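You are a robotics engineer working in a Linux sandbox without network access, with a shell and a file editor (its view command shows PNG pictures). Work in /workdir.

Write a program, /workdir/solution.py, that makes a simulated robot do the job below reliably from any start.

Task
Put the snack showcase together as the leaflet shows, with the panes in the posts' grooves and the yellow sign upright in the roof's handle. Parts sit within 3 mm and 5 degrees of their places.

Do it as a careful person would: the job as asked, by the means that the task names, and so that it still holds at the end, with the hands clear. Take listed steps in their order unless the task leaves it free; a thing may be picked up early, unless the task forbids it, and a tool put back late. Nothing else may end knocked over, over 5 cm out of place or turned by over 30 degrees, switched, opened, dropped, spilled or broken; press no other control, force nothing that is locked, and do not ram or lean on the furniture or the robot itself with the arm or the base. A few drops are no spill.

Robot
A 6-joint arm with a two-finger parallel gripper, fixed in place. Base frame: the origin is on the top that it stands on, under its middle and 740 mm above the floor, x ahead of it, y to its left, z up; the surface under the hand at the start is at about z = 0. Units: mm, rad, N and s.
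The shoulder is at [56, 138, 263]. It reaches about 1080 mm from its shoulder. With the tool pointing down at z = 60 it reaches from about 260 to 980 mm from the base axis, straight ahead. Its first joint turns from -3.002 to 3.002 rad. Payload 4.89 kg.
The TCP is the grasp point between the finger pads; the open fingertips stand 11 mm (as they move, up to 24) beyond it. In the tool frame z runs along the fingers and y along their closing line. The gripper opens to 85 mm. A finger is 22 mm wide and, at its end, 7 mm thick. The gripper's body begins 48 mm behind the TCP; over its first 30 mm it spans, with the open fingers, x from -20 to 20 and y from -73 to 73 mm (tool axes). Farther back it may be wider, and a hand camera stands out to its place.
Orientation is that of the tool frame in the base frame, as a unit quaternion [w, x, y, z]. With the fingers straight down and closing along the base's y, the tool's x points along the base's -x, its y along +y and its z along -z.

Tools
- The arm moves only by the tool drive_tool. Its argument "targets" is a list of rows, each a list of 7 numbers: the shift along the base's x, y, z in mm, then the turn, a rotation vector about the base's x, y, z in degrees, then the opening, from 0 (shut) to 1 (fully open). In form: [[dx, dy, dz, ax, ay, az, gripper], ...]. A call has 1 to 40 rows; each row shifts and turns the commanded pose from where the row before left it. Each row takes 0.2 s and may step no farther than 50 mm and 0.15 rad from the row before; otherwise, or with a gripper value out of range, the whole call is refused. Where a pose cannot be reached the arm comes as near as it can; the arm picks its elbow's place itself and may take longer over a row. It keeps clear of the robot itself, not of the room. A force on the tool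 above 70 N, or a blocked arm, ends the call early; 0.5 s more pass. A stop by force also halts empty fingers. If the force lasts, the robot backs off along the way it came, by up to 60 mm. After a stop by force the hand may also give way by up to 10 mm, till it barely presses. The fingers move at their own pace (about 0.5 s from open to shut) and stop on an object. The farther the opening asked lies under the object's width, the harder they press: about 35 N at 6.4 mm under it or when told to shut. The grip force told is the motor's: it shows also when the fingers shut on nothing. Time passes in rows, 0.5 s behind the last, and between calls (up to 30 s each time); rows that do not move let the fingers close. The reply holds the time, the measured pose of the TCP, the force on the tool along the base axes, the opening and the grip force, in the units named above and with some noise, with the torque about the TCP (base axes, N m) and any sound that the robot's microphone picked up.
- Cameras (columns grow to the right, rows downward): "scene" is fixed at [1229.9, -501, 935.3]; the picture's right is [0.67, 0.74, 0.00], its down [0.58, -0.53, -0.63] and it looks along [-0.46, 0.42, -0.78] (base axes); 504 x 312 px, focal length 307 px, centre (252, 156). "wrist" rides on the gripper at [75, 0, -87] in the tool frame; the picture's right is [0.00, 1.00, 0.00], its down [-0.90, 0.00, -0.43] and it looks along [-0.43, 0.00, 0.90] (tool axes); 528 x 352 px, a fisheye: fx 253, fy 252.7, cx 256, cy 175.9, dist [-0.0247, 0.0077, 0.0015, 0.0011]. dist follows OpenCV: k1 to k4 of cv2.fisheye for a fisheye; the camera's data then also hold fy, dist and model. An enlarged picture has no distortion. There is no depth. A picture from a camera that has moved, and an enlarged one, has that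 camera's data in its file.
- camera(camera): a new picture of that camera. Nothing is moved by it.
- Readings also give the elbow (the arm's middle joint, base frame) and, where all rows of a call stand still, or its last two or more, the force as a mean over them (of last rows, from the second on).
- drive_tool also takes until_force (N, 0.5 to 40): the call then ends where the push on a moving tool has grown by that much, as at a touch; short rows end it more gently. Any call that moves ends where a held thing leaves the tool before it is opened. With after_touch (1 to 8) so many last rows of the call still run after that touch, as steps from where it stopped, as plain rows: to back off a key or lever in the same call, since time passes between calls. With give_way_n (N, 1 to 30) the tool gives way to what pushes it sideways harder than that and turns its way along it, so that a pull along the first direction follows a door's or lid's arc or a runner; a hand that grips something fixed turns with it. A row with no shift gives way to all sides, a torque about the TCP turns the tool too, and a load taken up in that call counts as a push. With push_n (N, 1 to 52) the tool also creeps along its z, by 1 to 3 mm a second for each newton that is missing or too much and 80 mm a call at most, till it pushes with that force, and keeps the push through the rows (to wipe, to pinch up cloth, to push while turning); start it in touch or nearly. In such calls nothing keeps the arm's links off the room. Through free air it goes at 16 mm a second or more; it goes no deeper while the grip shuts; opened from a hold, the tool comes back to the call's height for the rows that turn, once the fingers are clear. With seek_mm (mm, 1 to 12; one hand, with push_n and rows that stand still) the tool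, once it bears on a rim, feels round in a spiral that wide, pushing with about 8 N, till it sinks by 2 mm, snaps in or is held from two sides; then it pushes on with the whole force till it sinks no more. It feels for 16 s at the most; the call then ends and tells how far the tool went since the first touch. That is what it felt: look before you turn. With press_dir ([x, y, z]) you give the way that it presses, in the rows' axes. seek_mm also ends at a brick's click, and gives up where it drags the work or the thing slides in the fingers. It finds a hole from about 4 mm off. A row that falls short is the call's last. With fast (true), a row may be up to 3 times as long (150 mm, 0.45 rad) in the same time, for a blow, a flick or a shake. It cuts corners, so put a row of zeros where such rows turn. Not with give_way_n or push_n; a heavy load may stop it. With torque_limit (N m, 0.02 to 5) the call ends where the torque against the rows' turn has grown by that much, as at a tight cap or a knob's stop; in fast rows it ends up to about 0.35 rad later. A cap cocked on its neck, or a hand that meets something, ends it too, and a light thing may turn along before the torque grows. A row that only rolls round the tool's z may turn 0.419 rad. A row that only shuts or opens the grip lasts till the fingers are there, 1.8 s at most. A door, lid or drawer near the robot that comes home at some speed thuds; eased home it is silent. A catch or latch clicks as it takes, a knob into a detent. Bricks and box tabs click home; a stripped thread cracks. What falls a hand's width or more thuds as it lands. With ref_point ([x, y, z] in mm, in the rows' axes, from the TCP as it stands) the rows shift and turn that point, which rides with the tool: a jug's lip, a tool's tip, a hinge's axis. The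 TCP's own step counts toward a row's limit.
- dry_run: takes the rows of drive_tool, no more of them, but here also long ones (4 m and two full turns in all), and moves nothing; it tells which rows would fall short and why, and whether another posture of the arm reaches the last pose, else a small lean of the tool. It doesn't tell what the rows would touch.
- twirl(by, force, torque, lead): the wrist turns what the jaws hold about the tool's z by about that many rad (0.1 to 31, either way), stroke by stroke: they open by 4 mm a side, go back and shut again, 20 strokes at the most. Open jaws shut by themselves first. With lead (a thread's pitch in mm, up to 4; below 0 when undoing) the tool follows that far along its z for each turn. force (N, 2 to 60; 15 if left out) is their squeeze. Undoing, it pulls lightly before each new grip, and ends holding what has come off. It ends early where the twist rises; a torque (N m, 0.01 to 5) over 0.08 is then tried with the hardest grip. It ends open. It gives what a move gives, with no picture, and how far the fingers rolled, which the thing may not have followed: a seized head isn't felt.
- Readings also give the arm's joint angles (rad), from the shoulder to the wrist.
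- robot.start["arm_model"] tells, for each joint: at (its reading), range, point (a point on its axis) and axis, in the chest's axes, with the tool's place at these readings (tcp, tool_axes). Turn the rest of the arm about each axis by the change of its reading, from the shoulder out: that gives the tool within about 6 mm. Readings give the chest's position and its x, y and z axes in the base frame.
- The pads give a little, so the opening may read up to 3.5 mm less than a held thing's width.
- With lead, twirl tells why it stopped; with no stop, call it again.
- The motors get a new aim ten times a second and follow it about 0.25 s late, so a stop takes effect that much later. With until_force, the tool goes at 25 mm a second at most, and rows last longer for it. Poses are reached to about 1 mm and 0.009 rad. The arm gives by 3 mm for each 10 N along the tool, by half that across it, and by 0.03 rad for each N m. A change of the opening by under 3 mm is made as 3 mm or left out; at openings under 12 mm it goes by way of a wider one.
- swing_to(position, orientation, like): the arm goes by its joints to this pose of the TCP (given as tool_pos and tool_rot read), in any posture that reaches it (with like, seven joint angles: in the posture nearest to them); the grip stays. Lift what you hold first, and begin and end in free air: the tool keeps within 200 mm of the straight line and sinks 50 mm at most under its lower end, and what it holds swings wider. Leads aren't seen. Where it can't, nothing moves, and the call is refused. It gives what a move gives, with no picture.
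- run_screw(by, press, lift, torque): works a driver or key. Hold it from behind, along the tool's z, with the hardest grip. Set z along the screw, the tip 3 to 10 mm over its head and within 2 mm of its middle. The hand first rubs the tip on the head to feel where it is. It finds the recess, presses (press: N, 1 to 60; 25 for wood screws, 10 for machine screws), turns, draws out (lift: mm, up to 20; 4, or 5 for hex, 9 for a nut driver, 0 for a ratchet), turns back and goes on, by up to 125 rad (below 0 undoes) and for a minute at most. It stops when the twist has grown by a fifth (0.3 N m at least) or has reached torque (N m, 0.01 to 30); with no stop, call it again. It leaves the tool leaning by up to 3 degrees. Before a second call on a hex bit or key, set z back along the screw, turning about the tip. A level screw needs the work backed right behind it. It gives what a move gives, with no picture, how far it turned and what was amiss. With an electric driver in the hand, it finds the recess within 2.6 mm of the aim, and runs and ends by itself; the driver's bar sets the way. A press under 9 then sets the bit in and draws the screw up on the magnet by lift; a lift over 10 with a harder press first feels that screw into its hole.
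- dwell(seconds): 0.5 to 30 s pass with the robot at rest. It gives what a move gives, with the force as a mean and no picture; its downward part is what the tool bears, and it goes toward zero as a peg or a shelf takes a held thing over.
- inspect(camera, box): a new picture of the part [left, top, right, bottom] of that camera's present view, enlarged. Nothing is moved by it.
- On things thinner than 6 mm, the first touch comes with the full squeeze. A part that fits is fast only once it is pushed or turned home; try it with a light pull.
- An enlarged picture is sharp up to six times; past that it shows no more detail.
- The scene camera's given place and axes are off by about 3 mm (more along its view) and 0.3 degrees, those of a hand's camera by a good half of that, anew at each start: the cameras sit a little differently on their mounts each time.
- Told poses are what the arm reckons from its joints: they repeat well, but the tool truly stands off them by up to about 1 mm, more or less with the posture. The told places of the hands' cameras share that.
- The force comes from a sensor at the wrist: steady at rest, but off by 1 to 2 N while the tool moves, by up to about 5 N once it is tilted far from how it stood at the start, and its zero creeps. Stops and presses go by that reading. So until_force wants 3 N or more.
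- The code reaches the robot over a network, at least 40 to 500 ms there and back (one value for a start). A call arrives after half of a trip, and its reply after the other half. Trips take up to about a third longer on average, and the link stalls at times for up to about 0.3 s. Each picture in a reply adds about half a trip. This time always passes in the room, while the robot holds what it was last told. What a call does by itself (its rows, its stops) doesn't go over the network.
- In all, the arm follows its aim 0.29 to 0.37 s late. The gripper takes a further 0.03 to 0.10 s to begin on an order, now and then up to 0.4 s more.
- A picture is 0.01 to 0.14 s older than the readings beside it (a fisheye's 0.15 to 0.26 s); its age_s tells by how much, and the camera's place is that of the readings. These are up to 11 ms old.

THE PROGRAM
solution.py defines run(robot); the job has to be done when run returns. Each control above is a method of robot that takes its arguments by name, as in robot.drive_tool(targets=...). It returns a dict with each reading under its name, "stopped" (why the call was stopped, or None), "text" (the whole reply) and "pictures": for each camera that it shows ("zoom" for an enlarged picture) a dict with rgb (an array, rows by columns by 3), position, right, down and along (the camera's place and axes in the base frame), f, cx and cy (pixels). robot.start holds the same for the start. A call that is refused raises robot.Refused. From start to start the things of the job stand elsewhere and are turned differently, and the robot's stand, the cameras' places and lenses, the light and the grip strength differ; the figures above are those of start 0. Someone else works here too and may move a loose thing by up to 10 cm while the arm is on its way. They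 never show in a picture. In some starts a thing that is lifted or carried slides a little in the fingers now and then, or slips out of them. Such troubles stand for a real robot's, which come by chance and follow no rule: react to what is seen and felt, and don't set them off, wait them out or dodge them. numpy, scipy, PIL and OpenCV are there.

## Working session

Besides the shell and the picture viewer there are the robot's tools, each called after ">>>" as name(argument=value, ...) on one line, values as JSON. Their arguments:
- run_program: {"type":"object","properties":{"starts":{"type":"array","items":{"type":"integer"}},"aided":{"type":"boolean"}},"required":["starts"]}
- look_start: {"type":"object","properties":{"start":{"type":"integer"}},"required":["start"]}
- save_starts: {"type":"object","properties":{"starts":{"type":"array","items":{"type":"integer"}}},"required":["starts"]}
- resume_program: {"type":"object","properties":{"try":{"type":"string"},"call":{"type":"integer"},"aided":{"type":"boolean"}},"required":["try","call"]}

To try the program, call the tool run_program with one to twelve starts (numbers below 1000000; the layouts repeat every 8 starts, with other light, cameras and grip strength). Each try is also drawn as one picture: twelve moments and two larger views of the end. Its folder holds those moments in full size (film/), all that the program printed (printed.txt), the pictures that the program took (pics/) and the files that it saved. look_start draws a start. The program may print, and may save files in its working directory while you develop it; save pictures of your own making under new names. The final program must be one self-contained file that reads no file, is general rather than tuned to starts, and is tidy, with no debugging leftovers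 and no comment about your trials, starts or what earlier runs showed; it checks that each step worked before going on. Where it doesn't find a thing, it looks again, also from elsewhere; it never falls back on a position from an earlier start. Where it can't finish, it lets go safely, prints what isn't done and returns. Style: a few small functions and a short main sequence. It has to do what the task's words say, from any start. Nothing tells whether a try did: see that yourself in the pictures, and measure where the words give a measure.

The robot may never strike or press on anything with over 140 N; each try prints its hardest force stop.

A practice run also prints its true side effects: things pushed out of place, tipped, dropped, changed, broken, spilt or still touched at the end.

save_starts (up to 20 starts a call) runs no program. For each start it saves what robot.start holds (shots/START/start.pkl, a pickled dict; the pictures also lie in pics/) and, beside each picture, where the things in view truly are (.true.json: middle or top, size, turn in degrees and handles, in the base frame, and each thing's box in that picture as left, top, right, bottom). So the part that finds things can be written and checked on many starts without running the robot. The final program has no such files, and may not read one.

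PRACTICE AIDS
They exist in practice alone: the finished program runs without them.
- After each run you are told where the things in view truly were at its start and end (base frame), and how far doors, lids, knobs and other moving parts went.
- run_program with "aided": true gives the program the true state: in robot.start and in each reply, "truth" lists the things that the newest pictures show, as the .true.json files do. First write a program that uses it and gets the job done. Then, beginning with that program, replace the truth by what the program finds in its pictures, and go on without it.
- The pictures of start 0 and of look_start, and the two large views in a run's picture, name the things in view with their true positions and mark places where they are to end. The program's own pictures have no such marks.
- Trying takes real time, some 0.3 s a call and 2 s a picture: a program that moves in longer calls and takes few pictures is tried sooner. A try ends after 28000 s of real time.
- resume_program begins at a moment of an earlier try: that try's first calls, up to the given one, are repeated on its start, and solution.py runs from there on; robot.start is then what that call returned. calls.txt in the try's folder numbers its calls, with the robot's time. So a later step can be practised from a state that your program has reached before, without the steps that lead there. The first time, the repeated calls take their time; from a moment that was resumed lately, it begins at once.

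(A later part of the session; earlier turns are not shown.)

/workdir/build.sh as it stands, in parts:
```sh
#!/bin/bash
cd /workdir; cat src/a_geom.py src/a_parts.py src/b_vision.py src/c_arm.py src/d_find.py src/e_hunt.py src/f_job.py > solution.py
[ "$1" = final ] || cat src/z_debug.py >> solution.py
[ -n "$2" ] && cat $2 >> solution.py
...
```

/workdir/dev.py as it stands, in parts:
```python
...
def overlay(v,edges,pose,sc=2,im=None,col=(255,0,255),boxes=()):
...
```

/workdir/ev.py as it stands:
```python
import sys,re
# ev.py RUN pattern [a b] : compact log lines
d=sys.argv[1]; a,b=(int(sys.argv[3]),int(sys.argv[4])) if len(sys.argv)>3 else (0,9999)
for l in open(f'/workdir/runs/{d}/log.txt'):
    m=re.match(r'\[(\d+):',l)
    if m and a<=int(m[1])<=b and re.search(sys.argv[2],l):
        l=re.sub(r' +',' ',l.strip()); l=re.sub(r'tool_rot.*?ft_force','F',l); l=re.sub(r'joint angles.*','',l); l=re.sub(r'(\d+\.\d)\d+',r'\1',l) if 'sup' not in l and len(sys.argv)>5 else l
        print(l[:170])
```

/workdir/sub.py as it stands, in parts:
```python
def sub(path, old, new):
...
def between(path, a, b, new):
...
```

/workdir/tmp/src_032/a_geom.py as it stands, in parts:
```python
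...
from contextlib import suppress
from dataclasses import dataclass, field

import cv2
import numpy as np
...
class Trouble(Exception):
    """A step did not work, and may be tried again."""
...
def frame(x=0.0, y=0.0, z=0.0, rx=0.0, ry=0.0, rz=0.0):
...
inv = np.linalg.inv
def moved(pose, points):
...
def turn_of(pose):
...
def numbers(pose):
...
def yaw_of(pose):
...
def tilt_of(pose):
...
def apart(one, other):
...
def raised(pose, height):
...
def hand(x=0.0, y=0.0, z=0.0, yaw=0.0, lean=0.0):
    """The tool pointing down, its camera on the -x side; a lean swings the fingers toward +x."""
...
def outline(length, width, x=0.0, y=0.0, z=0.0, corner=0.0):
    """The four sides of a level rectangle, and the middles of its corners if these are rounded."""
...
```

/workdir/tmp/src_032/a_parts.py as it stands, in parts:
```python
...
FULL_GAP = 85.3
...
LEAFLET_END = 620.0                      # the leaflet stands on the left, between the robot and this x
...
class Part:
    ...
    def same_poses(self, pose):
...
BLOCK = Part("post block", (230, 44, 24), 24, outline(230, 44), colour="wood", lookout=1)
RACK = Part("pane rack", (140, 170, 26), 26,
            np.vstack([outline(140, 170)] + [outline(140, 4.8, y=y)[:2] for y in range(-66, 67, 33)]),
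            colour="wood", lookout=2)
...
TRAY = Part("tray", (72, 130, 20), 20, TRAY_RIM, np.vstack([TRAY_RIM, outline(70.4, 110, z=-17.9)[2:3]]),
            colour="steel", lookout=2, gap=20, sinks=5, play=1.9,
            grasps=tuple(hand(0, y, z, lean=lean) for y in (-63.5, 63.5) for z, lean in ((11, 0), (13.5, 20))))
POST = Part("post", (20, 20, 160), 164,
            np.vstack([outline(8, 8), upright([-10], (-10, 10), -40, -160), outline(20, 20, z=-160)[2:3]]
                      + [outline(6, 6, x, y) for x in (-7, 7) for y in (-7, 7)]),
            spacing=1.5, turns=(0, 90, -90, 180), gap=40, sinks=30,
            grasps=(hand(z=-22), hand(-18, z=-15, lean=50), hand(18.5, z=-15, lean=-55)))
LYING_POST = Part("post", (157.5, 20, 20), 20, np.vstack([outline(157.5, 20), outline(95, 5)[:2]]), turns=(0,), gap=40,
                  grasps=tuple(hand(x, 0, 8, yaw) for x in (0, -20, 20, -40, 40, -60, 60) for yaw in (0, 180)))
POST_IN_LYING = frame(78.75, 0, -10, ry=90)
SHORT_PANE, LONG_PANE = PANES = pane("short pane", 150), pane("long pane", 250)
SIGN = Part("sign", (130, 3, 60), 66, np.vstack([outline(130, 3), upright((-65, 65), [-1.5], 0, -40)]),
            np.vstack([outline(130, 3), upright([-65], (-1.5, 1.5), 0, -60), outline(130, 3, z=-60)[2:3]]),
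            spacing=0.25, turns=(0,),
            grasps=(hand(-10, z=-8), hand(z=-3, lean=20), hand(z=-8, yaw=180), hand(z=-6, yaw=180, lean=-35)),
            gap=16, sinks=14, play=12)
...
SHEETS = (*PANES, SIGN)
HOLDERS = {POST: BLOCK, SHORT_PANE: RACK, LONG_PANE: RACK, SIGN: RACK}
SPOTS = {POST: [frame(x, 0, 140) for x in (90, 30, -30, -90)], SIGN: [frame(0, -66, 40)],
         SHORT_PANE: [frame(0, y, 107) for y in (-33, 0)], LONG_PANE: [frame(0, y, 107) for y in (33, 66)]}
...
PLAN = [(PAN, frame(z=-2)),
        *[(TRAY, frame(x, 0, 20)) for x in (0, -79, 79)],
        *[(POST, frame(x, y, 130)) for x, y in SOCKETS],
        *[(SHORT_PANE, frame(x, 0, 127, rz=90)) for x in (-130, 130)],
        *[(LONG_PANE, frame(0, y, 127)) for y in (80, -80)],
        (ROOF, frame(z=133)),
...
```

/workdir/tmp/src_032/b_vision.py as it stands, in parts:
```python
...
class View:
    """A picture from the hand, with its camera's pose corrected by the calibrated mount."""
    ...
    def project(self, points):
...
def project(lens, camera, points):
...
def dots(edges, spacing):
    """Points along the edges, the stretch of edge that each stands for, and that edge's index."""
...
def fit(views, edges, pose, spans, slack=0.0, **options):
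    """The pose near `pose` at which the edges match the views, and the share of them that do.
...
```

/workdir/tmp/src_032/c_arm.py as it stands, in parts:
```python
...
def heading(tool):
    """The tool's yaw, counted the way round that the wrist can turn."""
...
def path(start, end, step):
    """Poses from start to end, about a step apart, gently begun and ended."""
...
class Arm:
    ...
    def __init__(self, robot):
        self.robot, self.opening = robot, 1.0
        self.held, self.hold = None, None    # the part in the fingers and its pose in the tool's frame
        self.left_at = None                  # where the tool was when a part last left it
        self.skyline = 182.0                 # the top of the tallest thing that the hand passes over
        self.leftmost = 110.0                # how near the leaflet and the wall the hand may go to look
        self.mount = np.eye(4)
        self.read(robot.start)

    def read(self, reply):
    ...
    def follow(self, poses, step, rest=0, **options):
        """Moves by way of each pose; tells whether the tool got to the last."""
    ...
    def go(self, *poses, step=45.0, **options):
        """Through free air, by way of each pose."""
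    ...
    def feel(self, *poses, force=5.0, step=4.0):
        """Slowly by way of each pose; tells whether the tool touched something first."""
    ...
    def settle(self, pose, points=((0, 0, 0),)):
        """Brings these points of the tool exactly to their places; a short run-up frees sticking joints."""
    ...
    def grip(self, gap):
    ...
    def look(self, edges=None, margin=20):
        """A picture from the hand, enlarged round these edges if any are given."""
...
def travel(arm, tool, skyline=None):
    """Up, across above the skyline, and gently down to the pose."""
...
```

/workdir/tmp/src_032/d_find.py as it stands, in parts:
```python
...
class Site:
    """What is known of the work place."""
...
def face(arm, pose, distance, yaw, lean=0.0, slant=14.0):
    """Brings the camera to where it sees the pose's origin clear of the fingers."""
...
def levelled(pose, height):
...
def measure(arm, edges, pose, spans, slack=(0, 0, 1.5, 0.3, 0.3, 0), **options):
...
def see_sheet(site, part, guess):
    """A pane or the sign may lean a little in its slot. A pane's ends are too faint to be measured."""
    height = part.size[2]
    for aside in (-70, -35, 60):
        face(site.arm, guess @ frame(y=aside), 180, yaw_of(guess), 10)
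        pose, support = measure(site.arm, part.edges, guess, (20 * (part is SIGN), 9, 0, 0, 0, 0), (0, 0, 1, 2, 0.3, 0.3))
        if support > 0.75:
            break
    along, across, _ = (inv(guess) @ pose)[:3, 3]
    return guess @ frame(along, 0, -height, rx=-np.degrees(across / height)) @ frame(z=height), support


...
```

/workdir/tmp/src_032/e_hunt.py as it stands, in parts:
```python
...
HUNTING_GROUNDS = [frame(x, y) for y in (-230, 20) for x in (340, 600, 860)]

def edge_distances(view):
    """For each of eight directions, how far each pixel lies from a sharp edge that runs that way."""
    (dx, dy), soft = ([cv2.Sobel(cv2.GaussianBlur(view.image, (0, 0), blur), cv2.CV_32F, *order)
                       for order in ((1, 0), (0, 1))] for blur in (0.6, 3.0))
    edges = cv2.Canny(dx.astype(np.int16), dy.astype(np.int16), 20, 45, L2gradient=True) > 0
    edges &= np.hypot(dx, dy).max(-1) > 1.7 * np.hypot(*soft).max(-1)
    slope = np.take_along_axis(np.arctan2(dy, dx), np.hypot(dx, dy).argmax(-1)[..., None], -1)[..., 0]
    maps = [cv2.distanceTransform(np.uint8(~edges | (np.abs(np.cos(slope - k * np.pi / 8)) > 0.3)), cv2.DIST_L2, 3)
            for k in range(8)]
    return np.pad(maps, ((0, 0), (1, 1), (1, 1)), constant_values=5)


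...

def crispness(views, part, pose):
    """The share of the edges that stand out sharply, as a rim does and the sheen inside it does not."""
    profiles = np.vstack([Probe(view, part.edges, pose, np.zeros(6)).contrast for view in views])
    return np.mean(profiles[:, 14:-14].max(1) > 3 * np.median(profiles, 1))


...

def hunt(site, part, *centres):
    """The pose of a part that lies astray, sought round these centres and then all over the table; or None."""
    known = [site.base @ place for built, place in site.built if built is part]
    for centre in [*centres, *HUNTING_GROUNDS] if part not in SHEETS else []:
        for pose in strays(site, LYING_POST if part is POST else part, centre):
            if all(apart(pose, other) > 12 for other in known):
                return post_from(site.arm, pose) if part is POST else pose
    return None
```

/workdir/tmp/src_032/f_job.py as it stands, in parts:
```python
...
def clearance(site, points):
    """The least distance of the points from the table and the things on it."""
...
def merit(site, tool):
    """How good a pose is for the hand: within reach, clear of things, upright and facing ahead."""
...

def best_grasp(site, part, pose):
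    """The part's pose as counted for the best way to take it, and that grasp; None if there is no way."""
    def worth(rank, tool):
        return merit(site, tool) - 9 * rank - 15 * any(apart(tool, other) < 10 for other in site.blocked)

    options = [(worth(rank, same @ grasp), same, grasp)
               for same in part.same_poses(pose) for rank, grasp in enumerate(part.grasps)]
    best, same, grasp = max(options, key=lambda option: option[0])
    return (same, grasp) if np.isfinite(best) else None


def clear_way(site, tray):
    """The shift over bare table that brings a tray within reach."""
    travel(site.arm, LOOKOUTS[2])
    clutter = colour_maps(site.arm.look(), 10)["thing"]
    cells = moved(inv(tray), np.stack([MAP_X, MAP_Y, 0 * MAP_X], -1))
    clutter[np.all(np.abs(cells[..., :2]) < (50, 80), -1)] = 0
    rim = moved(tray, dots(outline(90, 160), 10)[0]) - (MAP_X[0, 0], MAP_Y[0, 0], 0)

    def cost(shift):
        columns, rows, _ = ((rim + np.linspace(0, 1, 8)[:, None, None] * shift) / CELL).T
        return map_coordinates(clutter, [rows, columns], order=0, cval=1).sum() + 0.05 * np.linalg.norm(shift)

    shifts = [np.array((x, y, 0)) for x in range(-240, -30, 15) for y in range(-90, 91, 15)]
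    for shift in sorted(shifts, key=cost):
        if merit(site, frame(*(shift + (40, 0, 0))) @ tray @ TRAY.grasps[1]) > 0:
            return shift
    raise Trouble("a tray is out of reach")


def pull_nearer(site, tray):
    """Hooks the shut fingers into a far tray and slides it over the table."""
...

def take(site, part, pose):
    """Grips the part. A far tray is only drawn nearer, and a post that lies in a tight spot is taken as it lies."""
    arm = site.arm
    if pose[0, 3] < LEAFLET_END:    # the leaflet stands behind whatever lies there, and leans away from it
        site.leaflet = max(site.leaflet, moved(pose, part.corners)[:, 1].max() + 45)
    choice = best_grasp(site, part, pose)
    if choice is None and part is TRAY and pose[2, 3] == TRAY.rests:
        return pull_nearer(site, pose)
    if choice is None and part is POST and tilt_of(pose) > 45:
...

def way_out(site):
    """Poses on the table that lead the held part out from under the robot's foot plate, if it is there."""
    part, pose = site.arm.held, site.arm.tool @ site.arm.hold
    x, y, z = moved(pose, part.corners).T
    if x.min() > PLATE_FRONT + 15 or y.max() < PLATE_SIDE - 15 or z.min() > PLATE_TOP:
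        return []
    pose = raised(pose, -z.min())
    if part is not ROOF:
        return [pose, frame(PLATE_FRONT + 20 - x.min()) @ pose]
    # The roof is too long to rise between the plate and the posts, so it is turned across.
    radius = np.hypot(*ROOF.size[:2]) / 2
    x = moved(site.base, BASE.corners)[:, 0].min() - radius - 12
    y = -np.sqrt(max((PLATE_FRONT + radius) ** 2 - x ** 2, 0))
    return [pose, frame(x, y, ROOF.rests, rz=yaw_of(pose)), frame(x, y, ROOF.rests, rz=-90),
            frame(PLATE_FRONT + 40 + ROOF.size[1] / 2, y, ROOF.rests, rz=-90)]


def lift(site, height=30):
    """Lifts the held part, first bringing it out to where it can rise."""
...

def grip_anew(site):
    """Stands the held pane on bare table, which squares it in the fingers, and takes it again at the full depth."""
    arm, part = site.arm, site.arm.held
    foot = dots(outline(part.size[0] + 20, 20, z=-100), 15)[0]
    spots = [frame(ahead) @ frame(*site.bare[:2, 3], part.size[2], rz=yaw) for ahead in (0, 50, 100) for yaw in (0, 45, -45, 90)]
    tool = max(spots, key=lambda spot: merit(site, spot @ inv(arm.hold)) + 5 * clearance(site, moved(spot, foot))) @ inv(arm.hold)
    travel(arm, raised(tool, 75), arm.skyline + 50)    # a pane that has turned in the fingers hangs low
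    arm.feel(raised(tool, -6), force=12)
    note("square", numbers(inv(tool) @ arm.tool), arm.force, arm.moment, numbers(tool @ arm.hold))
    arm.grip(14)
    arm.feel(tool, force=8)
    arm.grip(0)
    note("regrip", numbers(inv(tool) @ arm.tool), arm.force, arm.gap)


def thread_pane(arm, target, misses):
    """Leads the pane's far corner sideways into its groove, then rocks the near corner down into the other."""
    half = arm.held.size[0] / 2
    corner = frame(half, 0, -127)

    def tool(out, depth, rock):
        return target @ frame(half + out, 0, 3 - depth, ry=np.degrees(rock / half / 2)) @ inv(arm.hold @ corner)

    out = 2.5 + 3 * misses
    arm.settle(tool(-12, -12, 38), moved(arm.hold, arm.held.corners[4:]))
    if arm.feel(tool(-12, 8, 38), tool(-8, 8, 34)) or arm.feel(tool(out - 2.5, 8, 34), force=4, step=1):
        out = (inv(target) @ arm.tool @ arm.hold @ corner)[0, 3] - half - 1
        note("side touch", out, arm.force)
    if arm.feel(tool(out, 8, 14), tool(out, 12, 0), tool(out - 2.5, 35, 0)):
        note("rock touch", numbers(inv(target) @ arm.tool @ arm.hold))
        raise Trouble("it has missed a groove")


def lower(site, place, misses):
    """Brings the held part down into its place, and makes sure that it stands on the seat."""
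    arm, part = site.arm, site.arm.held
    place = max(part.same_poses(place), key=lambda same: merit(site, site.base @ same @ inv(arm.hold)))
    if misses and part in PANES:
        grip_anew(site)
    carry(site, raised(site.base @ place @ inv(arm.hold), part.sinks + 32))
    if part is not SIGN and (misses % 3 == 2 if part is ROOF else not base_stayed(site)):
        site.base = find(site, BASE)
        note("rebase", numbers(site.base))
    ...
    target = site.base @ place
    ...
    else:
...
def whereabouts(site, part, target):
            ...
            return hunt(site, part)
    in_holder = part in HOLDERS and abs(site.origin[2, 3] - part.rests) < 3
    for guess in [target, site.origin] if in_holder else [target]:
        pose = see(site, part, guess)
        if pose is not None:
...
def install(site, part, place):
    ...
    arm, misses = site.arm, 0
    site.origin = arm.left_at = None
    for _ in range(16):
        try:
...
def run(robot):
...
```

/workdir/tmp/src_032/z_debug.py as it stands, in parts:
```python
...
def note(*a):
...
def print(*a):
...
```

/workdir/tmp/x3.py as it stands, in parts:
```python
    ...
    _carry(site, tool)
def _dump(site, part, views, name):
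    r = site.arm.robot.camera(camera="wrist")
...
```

```bash
cd /workdir; cat > tmp/e1.py <<'E'
import sys; sys.path.insert(0,'/workdir')
from sub import sub, between
sub('a_geom.py','from dataclasses import dataclass, field\n','from dataclasses import dataclass, field\nfrom itertools import product\n')
between('e_hunt.py','def edge_distances','def crispness','''def pixel_at(image, pixels, *layer):
    column, row = np.moveaxis((pixels + 0.5).clip(0, np.array(image.shape[:-3:-1]) - 1).astype(int), -1, 0)
    return image[(*layer, row, column)]


def edge_gauge(view):
    """A measure of how far the points of a rim lie from sharp edges that run its way."""
    (dx, dy), soft = ([cv2.Sobel(cv2.GaussianBlur(view.image, (0, 0), blur), cv2.CV_32F, *order)
                       for order in ((1, 0), (0, 1))] for blur in (0.6, 3.0))
    edges = cv2.Canny(dx.astype(np.int16), dy.astype(np.int16), 20, 45, L2gradient=True) > 0
    edges &= np.hypot(dx, dy).max(-1) > 1.7 * np.hypot(*soft).max(-1)
    slope = np.take_along_axis(np.arctan2(dy, dx), np.hypot(dx, dy).argmax(-1)[..., None], -1)[..., 0]
    maps = [cv2.distanceTransform(np.uint8(~edges | (np.abs(np.cos(slope - k * np.pi / 8)) > 0.3)), cv2.DIST_L2, 3)
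            for k in range(8)]
    maps = np.pad(maps, ((0, 0), (1, 1), (1, 1)), constant_values=5)

    def misfit(pixels, run, reach):
        direction = np.round(np.arctan2(run[..., 1], run[..., 0]) / (np.pi / 8)).astype(int) % 8
        return pixel_at(maps, pixels + 1, direction).clip(0, reach)

    return misfit


def tint_gauge(view):
    """A measure that is least where the inside of a rim is more like glass in colour than its outside."""
    r, g, b = np.moveaxis(2 * np.log(cv2.GaussianBlur(view.image, (0, 0), 0.8)), -1, 0)
    table = b - r > np.percentile(b - r, 60)
    red, blue = (colour - g - np.median((colour - g)[table]) for colour in (r, b))
    unlike = np.log(np.hypot(red - 0.06, blue + 0.34) + 0.08)

    def misfit(pixels, run, reach):
        inward = run[..., ::-1] * (1, -1) / (np.linalg.norm(run, axis=-1, keepdims=True) + 1e-9)
        inward *= reach * np.sign(np.sum(inward * (pixels.mean((1, 2), keepdims=True) - pixels), -1))[:, :, :1, None]
        return (pixel_at(unlike, pixels + inward) - pixel_at(unlike, pixels - inward)).clip(-0.2, 0.2) * 5

    return misfit


def likely_poses(views, gauge, edges, guesses):
    """The guesses (place, yaw and two tilts) nudged to where a rim fits all views, with misfits; the best first."""
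    dice, gauges = np.random.default_rng(0), [(view, gauge(view)) for view in views]
    rim = np.linspace(*edges.transpose(1, 0, 2), 11, axis=1)[:, 1::2]

    def misfits(tries, reach):
        turns = Rotation.from_euler("ZYX", tries[:, 3:], degrees=True).as_matrix()
        points = (rim.reshape(-1, 3) @ turns.transpose(0, 2, 1) + tries[:, None, :3]).reshape(-1, *rim.shape)
        sights = ((view.project(points), misfit) for view, misfit in gauges)
        return np.mean([misfit(at, at[:, :, -1:] - at[:, :, :1], reach).mean((1, 2)) for at, misfit in sights], 0)

    guesses = guesses[np.argsort(misfits(guesses, 14))[:400]]
    for spread in np.geomspace(8, 0.3, 14):
        nudges = dice.normal(0, spread, (30, *guesses.shape)) * (dice.random((30, *guesses.shape)) < 0.5)
        tries = np.vstack([guesses[None], guesses + nudges])
        costs = misfits(tries.reshape(-1, 6), 2 + spread).reshape(len(tries), -1)
        guesses, costs = tries[costs.argmin(0), np.arange(len(guesses))], costs.min(0)
    for cost, (*place, yaw, pitch, roll) in zip(np.sort(costs), guesses[np.argsort(costs)]):
        yield frame(*place, rz=yaw) @ frame(ry=pitch) @ frame(rx=roll), cost


def scatter(centre, spans, count):
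    return np.random.default_rng(0).uniform(-1, 1, (count, 6)) * spans + (*centre[:3, 3], yaw_of(centre), 0, 0)


def matches(views, part, centre, spans, parted):
    """Up to six fitted poses of the part that lie `parted` (x, y, z) from each other, each with its support."""
    found, guesses = [], scatter(centre, (*spans, 35, 35), 120000)
    guesses[::2, 4:] = 0
    guesses[:, 2] = guesses[:, 2].clip(part.rests)
    for guess, _ in likely_poses(views, edge_gauge, part.edges[:4], guesses):
        new = all(np.any(np.abs(guess - other)[:3, 3] > parted) for other in found)
        if new and len(found) < 6 and guess[2, 3] > part.rests - 5:
            found.append(guess)
            with suppress(Trouble):
                yield fit(views, part.edges, guess, (1, 1, 1, 1, 1, 1), 2.0)


''')
sub('e_hunt.py','''def hunt(site, part, *centres):
    """The pose of a part that lies astray, sought round these centres and then all over the table; or None."""
''','''def fallen_pane(site, part):
    """The pose of a pane that stands, leans or lies about the place that it was taken from; or None."""
    centre, views = levelled(site.origin, 55), []
    face_rim = outline(*part.size[::2])[..., [0, 2, 1]]
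    for aside in (-260, -110, 110):
        face(site.arm, frame(*centre[:3, 3], rz=yaw_of(centre)) @ frame(y=aside), 380, yaw_of(centre), 15, 10)
        views.append(site.arm.look(moved(centre, outline(440, 380))))
    guesses = np.vstack([scatter(centre, (150, 150, 50, 25, 20, 90), 70000),
                         scatter(raised(centre, 22), (70, 60, 10, 3, 6, 20), 50000)])
    others = [site.seen[RACK] @ spot for kind in PANES for spot in site.stock[kind]]
    others += [site.base @ place for kind, place in site.built if kind in PANES]
    note("views", _dump(site, part, views, f"fallen{_t[1]}.pkl"))
    for pose, misfit in likely_poses(views, tint_gauge, face_rim, guesses):
        rim = moved(pose, face_rim)
        if misfit < -0.45 and rim[..., 2].min() > -8 and all(np.abs(moved(inv(other), rim)[..., 1]).max() > 17 for other in others):
            note("fallen", numbers(pose), misfit)
            return pose @ frame(rx=180 * (pose[2, 2] < 0)) @ frame(z=part.size[2] / 2)
    return None


def hunt(site, part, *centres):
    """The pose of a part that lies astray, sought round these centres and then all over the table; or None."""
    if part in SHEETS:
        return fallen_pane(site, part) if part in PANES and site.origin is not None else None
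''')
sub('e_hunt.py',"[*centres, *HUNTING_GROUNDS] if part not in SHEETS else []:","[*centres, *HUNTING_GROUNDS]:")

between('f_job.py','def best_grasp','def clear_way','''def grasps(part, pose):
    """The usual ways to take a part: a preference, the part's pose as counted for it, the grasp and the opening."""
    for same, (rank, grasp) in product(part.same_poses(pose), enumerate(part.grasps)):
        yield -9 * rank, same, grasp, part.gap


def pinches(site, part, pose):
    """More ways for a pane that has fallen: off its middle, and at a slant that it follows as it is lifted."""
    end = part.size[0] / 2 - 10
    holds = [(0, 0), (0, 15), (0, 40), (0, -20), (end / 2, 0), (-end / 2, 0), (-end / 2, 40), (end, 0), (end, 40)]
    holds += [(-end, lean) for lean in (0, 30, 60, 80)]
    for flip, same, (x, lean), (slant, aside) in product(
            (0, 180), part.same_poses(pose), holds, ((0, 0), (0, -4), (0, 4), (-22, 0), (22, 0), (-45, 0), (45, 0))):
        grasp, gap = hand(x, z=-5 - 0.07 * abs(lean), lean=lean), part.gap + 0.36 * abs(slant)
        tool = same @ frame(z=-part.size[2] * (flip > 0), rx=flip) @ grasp @ frame(0, aside, 13, rx=slant) @ frame(z=-13)
        tips = moved(tool, outline(22, gap + 14, z=9)).reshape(-1, 3)
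        room = clearance(site, tips)
        if room > 0 or tips[:, 2].min() > SIGN.rests:
            yield 4 * min(room, 8) - abs(slant) - abs(aside) - 0.1 * abs(x), tool @ inv(grasp), grasp, gap


def best_way(site, ways):
    """The best of these ways to take a part; None if the hand has room for none."""
    def worth(way):
        tool = way[1] @ way[2]
        return way[0] + merit(site, tool) - 15 * sum(apart(tool, other) < 10 for other in site.blocked)

    best = max(ways, key=worth, default=None)
    return best[1:] if best and np.isfinite(worth(best)) else None


''')
between('f_job.py','def take(','def way_out','''def draw_over_rack(site, part, pose):
    """Presses on a pane that lies flat on the rack and slides it till its near end stands out."""
    arm, rack = site.arm, site.seen[RACK]
    x, y, z = moved(inv(rack) @ pose, (0, 0, -part.size[2] / 2))
    tools = [rack @ frame(50, np.clip(y, -40, 40), 4, ry=-lean) @ hand(z=24, yaw=yaw)
             for lean in (0, 15, 30) for yaw in (0, 90, -90)]
    tool = max(tools, key=lambda tool: merit(site, tool))
    if abs(pose[2, 1]) < 0.9 or abs(z) > 12 or x < -35 or merit(site, tool) == -np.inf:
        raise Trouble("the hand cannot get at it")
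    arm.grip(0)
    travel(arm, raised(tool, 30))
    arm.feel(raised(tool, -3))
    note("press", numbers(inv(rack) @ arm.tool), arm.force)
    arm.follow([frame(*-min(x + 45, 110) * rack[:3, 0]) @ arm.tool], 5, push_n=5, press_dir=[0, 0, -1])
    note("drawn", numbers(inv(rack) @ arm.tool), arm.force)
    arm.go(raised(arm.tool, 40), step=15)
    arm.grip(FULL_GAP)


def take(site, part, pose):
    """Grips the part or, where the hand cannot get at it, brings it nearer first."""
    arm = site.arm
    if pose[0, 3] < LEAFLET_END:    # the leaflet stands behind whatever lies there, and leans away from it
        site.leaflet = max(site.leaflet, moved(pose, part.corners)[:, 1].max() + 45)
    arm.loose = part in PANES and (site.origin is not None or len(site.blocked) > 0)
    way = best_way(site, pinches(site, part, pose) if arm.loose else grasps(part, pose))
    if way is not None:
        grab(site, part, *way)
        lift(site)
    elif part is TRAY and pose[2, 3] == TRAY.rests:
        pull_nearer(site, pose)
    elif part is POST and tilt_of(pose) > 45:
        take(site, LYING_POST, pose @ inv(POST_IN_LYING))
    elif arm.loose:
        draw_over_rack(site, part, pose)
    else:
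        raise Trouble("the hand cannot get at it")


def grab(site, part, pose, grasp, gap):
    """Shuts the fingers on the part, after a last look at it."""
    arm, tool = site.arm, pose @ grasp
    note("grasp", part.name, numbers(pose), numbers(grasp), gap)
    above = tool @ frame(z=min(grasp[2, 3], 0) - 30)
    arm.grip(gap)
    travel(arm, raised(above, 4))
    if part not in SHEETS and tilt_of(pose) < 45:
        if measure(arm, part.close_edges, pose, (2, 2, 0, 0, 0, 1), spacing=part.spacing)[1] < 0.5:
            raise Trouble("it is no longer where it was")
    arm.settle(above)
    if arm.feel(tool, force=8, step=5) and not (arm.loose and apart(arm.tool, tool) < 22):
        site.blocked.append(tool)
        raise Trouble("the fingers met something")
    arm.grip(0)
    note("grab", part.name, arm.gap, arm.force, numbers(inv(tool) @ arm.tool))
    if arm.gap < 1:
        raise Trouble("the fingers shut on nothing")
    miss = inv(arm.tool) @ tool
    arm.held, arm.hold = part, frame(miss[0, 3], 0, miss[2, 3], ry=turn_of(miss)[1]) @ inv(grasp)
    if site.origin is None and part in HOLDERS:
        del site.stock[part][0]
    site.origin, arm.left_at = pose, None
    site.seen.pop(part, None)
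    if part is TRAY and site.bare is None:
        site.bare = pose


''')
between('f_job.py','def grip_anew','def lower','''def grip_anew(site):
    """Stands the held pane on bare table, which squares it in the fingers, and takes it again by its middle."""
    arm, part = site.arm, site.arm.held
    foot = dots(outline(part.size[0] + 20, 20, z=-100), 15)[0]

    def worth(spot):
        hands = min(merit(site, spot @ inv(arm.hold)), merit(site, spot @ part.grasps[0]))
        return hands + 5 * clearance(site, moved(spot, foot))

    spot = max((frame(site.bare[0, 3] + ahead, site.bare[1, 3], part.size[2], rz=yaw)
                for ahead in (0, 50, 100) for yaw in (0, 45, -45, 90)), key=worth)
    tool = spot @ inv(arm.hold)
    travel(arm, raised(tool, 75), arm.skyline + 50)    # a pane that has turned in the fingers hangs low
    arm.feel(raised(tool, -6), force=12)
    note("square", numbers(inv(tool) @ arm.tool), arm.force, arm.moment, numbers(spot))
    arm.grip(14)
    arm.feel(tool, spot @ part.grasps[0], force=8)
    arm.grip(0)
    arm.hold = inv(part.grasps[0])
    note("regrip", numbers(inv(spot) @ arm.tool @ arm.hold), arm.force, arm.gap)


def thread_pane(arm, target, doubt):
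    """Leads the pane's far corner sideways into its groove, then rocks the near corner down into the other."""
    half = arm.held.size[0] / 2
    corner = frame(half, 0, -127)

    def tool(out, depth, rock):
        return target @ frame(half + out, 0, 3 - depth, ry=np.degrees(rock / half / 2)) @ inv(arm.hold @ corner)

    inside, out = -12 - doubt, 2.5 + doubt
    arm.settle(tool(inside, -12, 38), moved(arm.hold, arm.held.corners[4:]))
    if arm.feel(tool(inside, 8, 38), tool(inside + 4, 8, 34)) or arm.feel(tool(out - 2.5, 8, 34), force=4, step=1):
        out = (inv(target) @ arm.tool @ arm.hold @ corner)[0, 3] - half - 1
        note("side touch", out, arm.force)
    if arm.feel(tool(out, 8, 14), tool(out, 12, 0), tool(out - 2.5, 35, 0)):
        note("rock touch", numbers(inv(target) @ arm.tool @ arm.hold))
        raise Trouble("it has missed a groove")


''')
sub('f_job.py','''    place = max(part.same_poses(place), key=lambda same: merit(site, site.base @ same @ inv(arm.hold)))
    if misses and part in PANES:
        grip_anew(site)
''','''    doubtful = part in PANES and (misses or arm.loose)
    if doubtful:
        grip_anew(site)
    place = max(part.same_poses(place), key=lambda same: merit(site, site.base @ same @ inv(arm.hold)))
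''')
sub('f_job.py','thread_pane(arm, target, misses)\n    else','thread_pane(arm, target, 18 if doubtful else 0)\n    else')
sub('f_job.py','    site.origin = arm.left_at = None\n','    site.origin, arm.left_at, site.blocked = None, None, []\n')
sub('c_arm.py','''        self.left_at = None  ''','''        self.loose = False                   # whether that pose is only rough
        self.left_at = None  ''')
sub('d_find.py','(20 * (part is SIGN), 9, 0, 0, 0, 0)','(45 * (part is SIGN), 11, 0, 0, 0, 0)')
E
python3 tmp/e1.py; ./build.sh dev; grep -n "def see_sheet" -A12 src/d_find.py
```

```text
114:def see_sheet(site, part, guess):
115-    """A pane or the sign may lean a little in its slot. A pane's ends are too faint to be measured."""
116-    height = part.size[2]
117-    for aside in (-70, -35, 60):
118-        face(site.arm, guess @ frame(y=aside), 180, yaw_of(guess), 10)
119-        pose, support = measure(site.arm, part.edges, guess, (45 * (part is SIGN), 11, 0, 0, 0, 0), (0, 0, 1, 2, 0.3, 0.3))
120-        if support > 0.75:
121-            break
122-    along, across, _ = (inv(guess) @ pose)[:3, 3]
123-    return guess @ frame(along, 0, -height, rx=-np.degrees(across / height)) @ frame(z=height), support
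124-
125-
126-def views_of(arm, pose, distance, edges):
```

```bash
cd /workdir; python3 - <<'E'
from sub import sub, between
sub('f_job.py','''    in_holder = part in HOLDERS and abs(site.origin[2, 3] - part.rests) < 3
    for guess in [target, site.origin] if in_holder else [target]:
''','''    in_holder = part in HOLDERS and abs(site.origin[2, 3] - part.rests) < 3
    for guess in [target, levelled(site.origin @ frame(z=-part.size[2]), part.rests)][:1 + in_holder]:
''')
s=open('tmp/pdrop.py').read()
i=s.index('def _dump')
open('src/z_debug.py','a').write(s[i:]); open('tmp/pdrop.py','w').write(s[:i])
E
cat > tmp/pres.py <<'E'

_gb = get_bearings
def get_bearings(site):
    _gb(site)
    part = PLAN[len(site.built)][0]
    _keep[:] = site.seen[RACK] @ site.stock[part].pop(0), site.arm.tool
    site.arm.grip(FULL_GAP)
_keep = []
_wh = whereabouts
def whereabouts(site, part, target):
    if _keep:
        site.origin, site.arm.left_at = _keep; _keep.clear()
        return hunt(site, part, site.origin)
    return _wh(site, part, target)
def debug_plan(site): return PLAN[len(site.built):]
E
cat > mkres.sh <<'E'
#!/bin/bash
cd /workdir; python3 res.py $1 $2; cat tmp/r.py tmp/pres.py $3 > tmp/x3.py; ./build.sh dev tmp/x3.py
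E
chmod +x mkres.sh; ./mkres.sh 032_start86 8
cat > tmp/g3.py <<'E'
exec(open('dev.py').read())
import pickle
def load(n):
    d=pickle.load(open(n,'rb'))
    class A: pass
    arm=A(); arm.leftmost=d['leftmost']
    site=Site(arm,base=d['base'],leaflet=d['leaflet'],origin=d['origin'],bare=d['bare'])
    site.seen={RACK:d['rack'],BLOCK:d['block']}; site.built=PLAN[:d['built']]
    site.stock={p:d['stock'][p.name] for p in SPOTS}
    return d,site,(LONG_PANE if 'long' in d['part'] else SHORT_PANE)
if __name__=='__main__':
  for n,g in (('r86',(862,-18.5,80.4,-24.3,1,-19.6)),('r69',(869,-87,48,0,-20,90)),('r77',(1033,35,22,13,9,90)),('i6',(933,-42,28,-26,0,90)),('i6',(832,7,28,-26,0,90)),('r77',(926,10,28,13,0,90)),('i10',(1019,-2,69,-9,0,4))):
    d,site,part=load(f'tmp/fall/{n}.pkl'); t0=time.time()
    pose=frame(*g[:3],rz=g[3])@frame(ry=g[4])@frame(rx=g[5])@frame(z=63.5)
    w=best_way(site,pinches(site,part,pose))
    print(n,f'{time.time()-t0:.1f}s',None if w is None else (numbers(w[1])[[0,2,4]],w[2],(w[0]@w[1])[:3,3],(w[0]@w[1])[:3,2],heading(w[0]@w[1]),merit(site,w[0]@w[1])))
E
python3 tmp/g3.py
```

```text
r86 0.5s (array([  0.,  -5., 180.]), 16.0, array([869.42,  -4.45, 136.84]), array([-0.15, -0.3 , -0.94]), np.float64(-23.943938678907102), np.float64(11.8588939082643))
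r69 0.6s (array([ 57.5,  -5. , 180. ]), 32.2, array([ 919.89, -141.69,   76.3 ]), array([ 0.24,  0.71, -0.66]), np.float64(18.881721230906834), np.float64(19.88011306098255))
r77 0.4s None
i6 0.4s (array([ 57.5,  -5. , 180. ]), 32.2, array([ 960.71, -116.36,   37.19]), array([ 0.31,  0.64, -0.71]), np.float64(-26.0), np.float64(-6.685281374238535))
i6 0.4s None
r77 0.4s (array([115.,  -5., 180.]), 32.2, array([826.25, -69.16,  37.19]), array([-0.16,  0.69, -0.71]), np.float64(-167.0), np.float64(-34.885281374238524))
i10 0.6s (array([-57.5,  -5. , 180. ]), 16.0, array([961.57,   2.96, 127.36]), array([ 0.01,  0.07, -1.  ]), np.float64(-9.0), np.float64(33.60000000000002))
```

>>> resume_program(try="032_start86", call=339, aided=true)

```text
start 86: the program ran to its end; ended at 1584 s after 318 calls; force stops 0; side effects: none; picture: runs/037_start86/film.png
truly, at the start (base frame, mm): showcase base middle [604.0, -165.0, 29.0], turned 4.0 degrees; water pan middle [295.0, -12.0, 14.0], turned 19.0 degrees; snack tray middle [819.0, -289.0, 10.0], turned 6.0 degrees; snack tray middle [927.0, -295.0, 10.0], turned -6.0 degrees; snack tray middle [1055.0, -252.0, 10.0], turned -13.0 degrees; corner post middle [446.0, -16.0, 84.0], turned 7.0 degrees; corner post middle [506.0, -9.0, 84.0], turned 7.0 degrees; corner post middle [565.0, -2.0, 84.0], turned 7.0 degrees; corner post middle [625.0, 5.0, 84.0], turned 7.0 degrees; short pane middle [860.0, -37.0, 70.0], turned -25.0 degrees; short pane middle [874.0, -7.0, 70.0], turned -25.0 degrees; long pane middle [888.0, 23.0, 70.0], turned -25.0 degrees; long pane middle [901.0, 53.0, 70.0], turned -25.0 degrees; showcase roof middle [283.0, -220.0, 20.0], turned 0.0 degrees; snack sign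 middle [846.0, -69.0, 36.0], turned -25.0 degrees; post block middle [535.0, -5.0, 12.0], turned 7.0 degrees
truly, at the end (base frame, mm): showcase base middle [604.0, -165.0, 29.0], turned 4.0 degrees; water pan middle [603.0, -166.0, 36.0], turned 4.0 degrees; snack tray middle [605.0, -166.0, 62.0], turned 4.0 degrees; snack tray middle [526.0, -171.0, 62.0], turned 4.0 degrees; snack tray middle [683.0, -159.0, 62.0], turned 4.0 degrees; corner post middle [469.0, -95.0, 102.0], turned 4.0 degrees; corner post middle [728.0, -76.0, 102.0], turned 4.0 degrees; corner post middle [481.0, -254.0, 102.0], turned 4.0 degrees; corner post middle [740.0, -235.0, 102.0], turned 4.0 degrees; short pane middle [853.0, -43.0, 79.0], turned -26.0 degrees; short pane middle [872.0, -30.0, 81.0], turned -26.0 degrees; long pane middle [873.0, -10.0, 70.0], turned -26.0 degrees; long pane middle [886.0, 17.0, 69.0], turned -26.0 degrees; showcase roof middle [283.0, -220.0, 20.0], turned 0.0 degrees; snack sign middle [829.0, -98.0, 36.0], turned -26.0 degrees; post block middle [535.0, -5.0, 12.0], turned 7.0 degrees
short pane: the hand cannot get at it
short pane: it has missed a groove
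short pane: it has missed a groove
short pane: it has missed a groove
short pane: it has missed a groove
short pane: it has missed a groove
short pane: it has missed a groove
short pane: it has missed a groove
short pane: it has missed a groove
short pane: it has missed a groove
short pane: it has missed a groove
short pane: it has missed a groove
short pane: it has missed a groove
short pane: it has missed a groove
short pane: it has missed a groove
the short pane does not go in; not done: short pane, short pane, long pane, long pane, roof, sign
```

```bash
cd /workdir; d=$(ls runs | tail -1); python3 ev.py $d "fallen|grasp|grab|square|regrip|touch|lower|!!|   at|see|short \[|press|drawn" | head -40; ./mkres.sh 029_start69 10
```

```text
[13:667] fallen [881.81 17.57 24.01 82.4 -22.68 -16.6 ] -0.8
[13:667] !! short pane: the hand cannot get at it
[13:667] at [843.76 88.12 334.7 ] gap 85.1 F [-0.8 -0.6 -0.5] None
[31:698] see short pane [ 0. 11.43 -0.52 -5.16 0. -0. ] 0.33
[40:713] see short pane [ 0. -5.96 -0.14 2.69 -0. -0. ] 0.6
[50:726] fallen [864.9 -19.54 84.65 -20.37 8.61 -26.23] -0.81
[50:726] grasp short pane [877.28 -3.75 145.03 -20.37 8.61 -26.23] [-32.5 0. -5. 0. 180. 0. ] 16.0
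[57:753] grab short pane 11.2 [-0.4 2. -3. ] [ 0.6 -0.08 0.31 -0.46 0.26 0.21]
[61:772] square [ -0.02 0.12 -15.81 -0.46 0.08 -0.12] [ 0.1 -0.1 -0.1] [ 0.09 0.03 -0.01] [ 919.21 -288.42 127. 0. 0. 0. ]
[64:786] regrip [ 0.74 0.22 -0.6 -0.01 0.18 0.11] [-1. -0.8 0.1] 7.6
[71:808] side touch -4.91 [-0.8 -2.1 -2. ]
[72:812] rock touch [ 1.3 -0.1 123.68 0.01 2.81 0.18]
[72:812] !! short pane: it has missed a groove
[72:812] at [ 474.3 -174.3 287.7] gap 7.6 F [-1.5 -0.5 -1.6] stopped in row 16: the force on the tool changed by as much as was asked; the commanded po
[78:833] square [-0.3 -0.08 0.39 0. -0.74 0. ] [-4.1 -0.4 6.9] [ 0.08 -0.56 0.01] [ 919.21 -288.42 127. 0. 0. 0. ]
[81:843] regrip [-0.18 0.25 -4.7 -0.13 0.86 0.1 ] [-1.8 -0.4 -0.5] 7.6
[90:868] side touch -6.27 [-0.5 -3.5 -1.9]
[91:872] rock touch [ -0.81 -0.15 122.39 -0.03 1.68 0.1 ]
[91:872] !! short pane: it has missed a groove
[91:872] at [ 474.5 -176.1 286.4] gap 7.6 F [-0.5 -0.2 -1.7] stopped in row 16: the force on the tool changed by as much as was asked; the commanded po
[97:893] square [ 1.48 -0.08 3.95 -0.03 -0.63 -0.23] [-2.4 -0.6 2.5] [ 0.14 -0.34 0.03] [ 919.21 -288.42 127. 0. 0. 0. ]
[100:902] regrip [-0.39 0.07 0.3 -0.18 0.07 -0.37] [-1.4 -1. -0.4] 7.6
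[109:929] side touch 0.59 [-0.8 -3.1 -1.5]
[110:933] rock touch [ 6.23 0.57 123.89 -0.17 2.33 0.16]
[110:933] !! short pane: it has missed a groove
[110:933] at [ 473.3 -169.3 287.9] gap 7.6 F [-0.8 -0.2 -1.7] stopped in row 16: the force on the tool changed by as much as was asked; the commanded po
[116:954] square [-0.88 -0.58 0.55 0.21 -0.87 -0.14] [-3.6 -0.8 7.6] [ 0.18 -0.53 0.05] [ 919.21 -288.42 127. 0. 0. 0. ]
[119:964] regrip [-0.11 0.03 -5.4 0.34 0.75 0.04] [-1. -0.7 0.1] 7.6
[126:985] side touch -8.61 [-0.4 -2.9 -2.1]
[127:990] rock touch [ -5.28 -0.41 121.79 0.3 1.49 0.07]
[127:990] !! short pane: it has missed a groove
[127:990] at [ 475. -180.5 285.8] gap 7.6 F [-0.5 0. -2.2] stopped in row 17: the force on the tool changed by as much as was asked; the commanded po
[133:1011] square [ 0.96 -0.58 4.3 -0.1 -0.29 0.13] [-2. -0.6 2. ] [ 0.09 -0.34 0.03] [ 919.21 -288.42 127. 0. 0. 0. ]
[136:1020] regrip [ 0.17 -0.14 0.1 0.24 0.3 -0.08] [-0.7 0. -0.5] 7.6
[145:1044] side touch -8.45 [ 0.1 -1.7 -1.3]
[146:1048] rock touch [ -1.77 0.07 124.47 -0.1 3.31 -0.08]
[146:1048] !! short pane: it has missed a groove
[146:1048] at [ 474.4 -177.5 288.5] gap 7.6 F [-1.2 -0.2 -1.6] stopped in row 15: the force on the tool changed by as much as was asked; the commanded po
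[152:1070] square [-0.81 -0.78 0.42 0. -1.21 0. ] [-3.5 -0.6 7.5] [ 0.16 -0.51 0.05] [ 919.21 -288.42 127. 0. 0. 0. ]
[155:1080] regrip [-0.65 1.01 -5.7 -0.36 0.99 0.07] [-1.3 -1. 0. ] 7.6
```

>>> resume_program(try="029_start69", call=363, aided=true)

```text
start 69: the program ran to its end; ended at 1198 s after 422 calls; force stops 0; side effects: none; picture: runs/038_start69/film.png
truly, at the start (base frame, mm): showcase base middle [605.0, -151.0, 29.0], turned 4.0 degrees; water pan middle [283.0, -17.0, 14.0], turned 0.0 degrees; snack tray middle [822.0, -222.0, 10.0], turned -9.0 degrees; snack tray middle [926.0, -222.0, 10.0], turned 1.0 degrees; snack tray middle [1054.0, -192.0, 10.0], turned -1.0 degrees; corner post middle [450.0, 43.0, 84.0], turned -12.0 degrees; corner post middle [508.0, 30.0, 84.0], turned -12.0 degrees; corner post middle [567.0, 18.0, 84.0], turned -12.0 degrees; corner post middle [626.0, 6.0, 84.0], turned -12.0 degrees; short pane middle [937.0, -17.0, 70.0], turned 14.0 degrees; short pane middle [929.0, 15.0, 70.0], turned 14.0 degrees; long pane middle [921.0, 47.0, 70.0], turned 14.0 degrees; long pane middle [914.0, 79.0, 70.0], turned 14.0 degrees; showcase roof middle [243.0, -205.0, 20.0], turned 4.0 degrees; snack sign middle [945.0, -51.0, 36.0], turned 14.0 degrees; post block middle [538.0, 24.0, 12.0], turned -12.0 degrees
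truly, at the end (base frame, mm): showcase base middle [605.0, -151.0, 29.0], turned 4.0 degrees; water pan middle [606.0, -151.0, 36.0], turned 5.0 degrees; snack tray middle [606.0, -150.0, 62.0], turned 4.0 degrees; snack tray middle [528.0, -156.0, 62.0], turned 4.0 degrees; snack tray middle [685.0, -145.0, 62.0], turned 4.0 degrees; corner post middle [470.0, -81.0, 102.0], turned 4.0 degrees; corner post middle [729.0, -62.0, 102.0], turned 4.0 degrees; corner post middle [481.0, -240.0, 102.0], turned 4.0 degrees; corner post middle [741.0, -221.0, 102.0], turned 5.0 degrees; short pane middle [476.0, -160.0, 116.0], turned 94.0 degrees; short pane middle [735.0, -141.0, 116.0], turned 94.0 degrees; long pane middle [859.0, -228.0, 2.0], turned 66.0 degrees; long pane middle [914.0, 68.0, 70.0], turned 15.0 degrees; showcase roof middle [243.0, -205.0, 20.0], turned 4.0 degrees; snack sign middle [986.0, -52.0, 36.0], turned 15.0 degrees; post block middle [538.0, 25.0, 12.0], turned -12.0 degrees
long pane: it slipped out of the fingers
long pane: the hand cannot get at it
long pane: the hand cannot get at it
long pane: the hand cannot get at it
long pane: the hand cannot get at it
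long pane: the hand cannot get at it
long pane: the hand cannot get at it
long pane: the hand cannot get at it
long pane: the hand cannot get at it
long pane: the hand cannot get at it
long pane: the hand cannot get at it
long pane: the hand cannot get at it
long pane: the hand cannot get at it
long pane: the hand cannot get at it
long pane: the hand cannot get at it
the long pane does not go in; not done: long pane, long pane, roof, sign
```

```bash
cd /workdir; d=$(ls runs | tail -1); python3 ev.py $d "fallen|grasp|grab|square|regrip|touch|lower|!!|   at|see|short \[|press|drawn" | head -40
```

```text
[13:641] fallen [869.59 -85.92 47.37 88.9 -16.42 16.97] -0.95
[13:641] grasp long pane [ 865.33 -144.17 59.26 44.5 -20.03 8.69] [ 57.5 0. -5. 0. 180. 0. ] 32.2
[21:665] grab long pane 23.5 [ 1.6 -1.9 2.1] [-0.78 0.69 -1.27 -1.48 0.06 -0.02]
[25:685] square [-0.49 -0.34 -6.05 0.11 -0.63 -0.03] [-0.3 0.2 1.1] [ 0.14 -0.19 0.02] [ 872.2 -219.42 127. 0. 0. 45. ]
[28:693] regrip [-0.17 0.32 -0.5 -0.08 0.37 -0.1 ] [-0.1 0.7 0.1] 4.1
[29:695] !! long pane: it slipped out of the fingers
[29:695] at [ 871.8 -219.3 304. ] gap 0.0 F [-0.1 0.5 -0.7] stopped in row 7: the held thing left the tool; the commanded pose is now the measured one
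[46:712] see long pane [ 0. 11.63 -0.53 -5.25 -0. 0. ] 0.38
[56:724] fallen [ 860.52 -226.37 4.86 77.06 51.94 50.1 ] -0.89
[56:724] !! long pane: the hand cannot get at it
[56:724] at [765.31 -63.51 335.34] gap 85.3 F [ 0.3 -0.6 -0.3] None
[73:746] see long pane [ 0. 12.01 -0.57 -5.43 -0. 0. ] 0.43
[83:758] fallen [ 857.43 -226.33 7.95 77.93 49.04 52.96] -0.87
[83:758] !! long pane: the hand cannot get at it
[83:758] at [765.55 -63.65 335.09] gap 85.3 F [-0.4 0.5 -0.5] None
[101:782] see long pane [ 0. 11.9 -0.56 -5.38 -0. 0. ] 0.4
[111:793] fallen [ 859.34 -225.3 3.71 78.39 51.69 50.25] -0.88
[111:793] !! long pane: the hand cannot get at it
[111:793] at [766.23 -63.62 335.57] gap 85.3 F [0.2 0.6 0.2] None
[128:816] see long pane [ 0. 12.04 -0.57 -5.44 -0. 0. ] 0.4
[138:828] fallen [ 860.44 -225.92 4.09 75.78 50.43 51.13] -0.88
[138:828] !! long pane: the hand cannot get at it
[138:828] at [766.18 -63.31 335.41] gap 84.8 F [-0.1 0.3 -0.6] None
[155:851] see long pane [ 0. 12.28 -0.59 -5.55 -0. 0. ] 0.36
[165:863] fallen [ 859.81 -226.59 2.35 -81.76 -52.32 50.63] -0.88
[165:863] !! long pane: the hand cannot get at it
[165:863] at [765.77 -63.56 334.57] gap 85.3 F [ 0.4 0.1 -0.3] None
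[183:886] see long pane [ 0. 11.76 -0.55 -5.31 0. 0. ] 0.4
[193:898] fallen [ 859.51 -226.2 0.83 76.21 48.71 52.98] -0.86
[193:898] !! long pane: the hand cannot get at it
[193:898] at [766.09 -63.37 334.68] gap 84.8 F [ 0.1 0.2 -0.3] None
[211:921] see long pane [ 0. 11.78 -0.55 -5.32 -0. 0. ] 0.38
[221:933] fallen [ 860.66 -226.02 0.15 -77.67 -49.96 51.63] -0.87
[221:933] !! long pane: the hand cannot get at it
[221:933] at [766.17 -63.55 334.78] gap 85.3 F [ 0.9 -0.3 -0.7] None
[238:956] see long pane [ 0. 11.67 -0.54 -5.27 -0. 0. ] 0.43
[248:968] fallen [ 860.22 -225.1 2.12 -80.68 -51.24 52.42] -0.89
[248:968] !! long pane: the hand cannot get at it
[248:968] at [765.08 -64.13 334.93] gap 85.3 F [ 0.5 -0.4 -0.5] None
[266:992] see long pane [ 0. 11.92 -0.56 -5.39 -0. 0. ] 0.38
```

```bash
cd /workdir; cp runs/037_start86/fallen12.pkl tmp/fall/n86.pkl; cp runs/038_start69/fallen12.pkl tmp/fall/n69.pkl; cp runs/038_start69/fallen55.pkl tmp/fall/n69b.pkl; cat > tmp/g4.py <<'E'
exec(open('tmp/g3.py').read().split("if __name__")[0])
d,site,part=load('tmp/fall/n86.pkl')
rim=outline(150,127)[..., [0,2,1]]
row=[]
for l,g in d['views']:
    v=View(l,d['mount'],g)
    im=overlay(v,rim,frame(881.81,17.57,24.01,82.4,-22.68,-16.6),1)
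    im=overlay(v,rim,frame(864.9,-19.54,84.65,-20.37,8.61,-26.23),1,im,(255,255,0))
    row.append(im[:,:,::-1])
cv2.imwrite('tmp/m.png',np.hstack(row))
E
python3 tmp/g4.py
```

```text
(no output)
```

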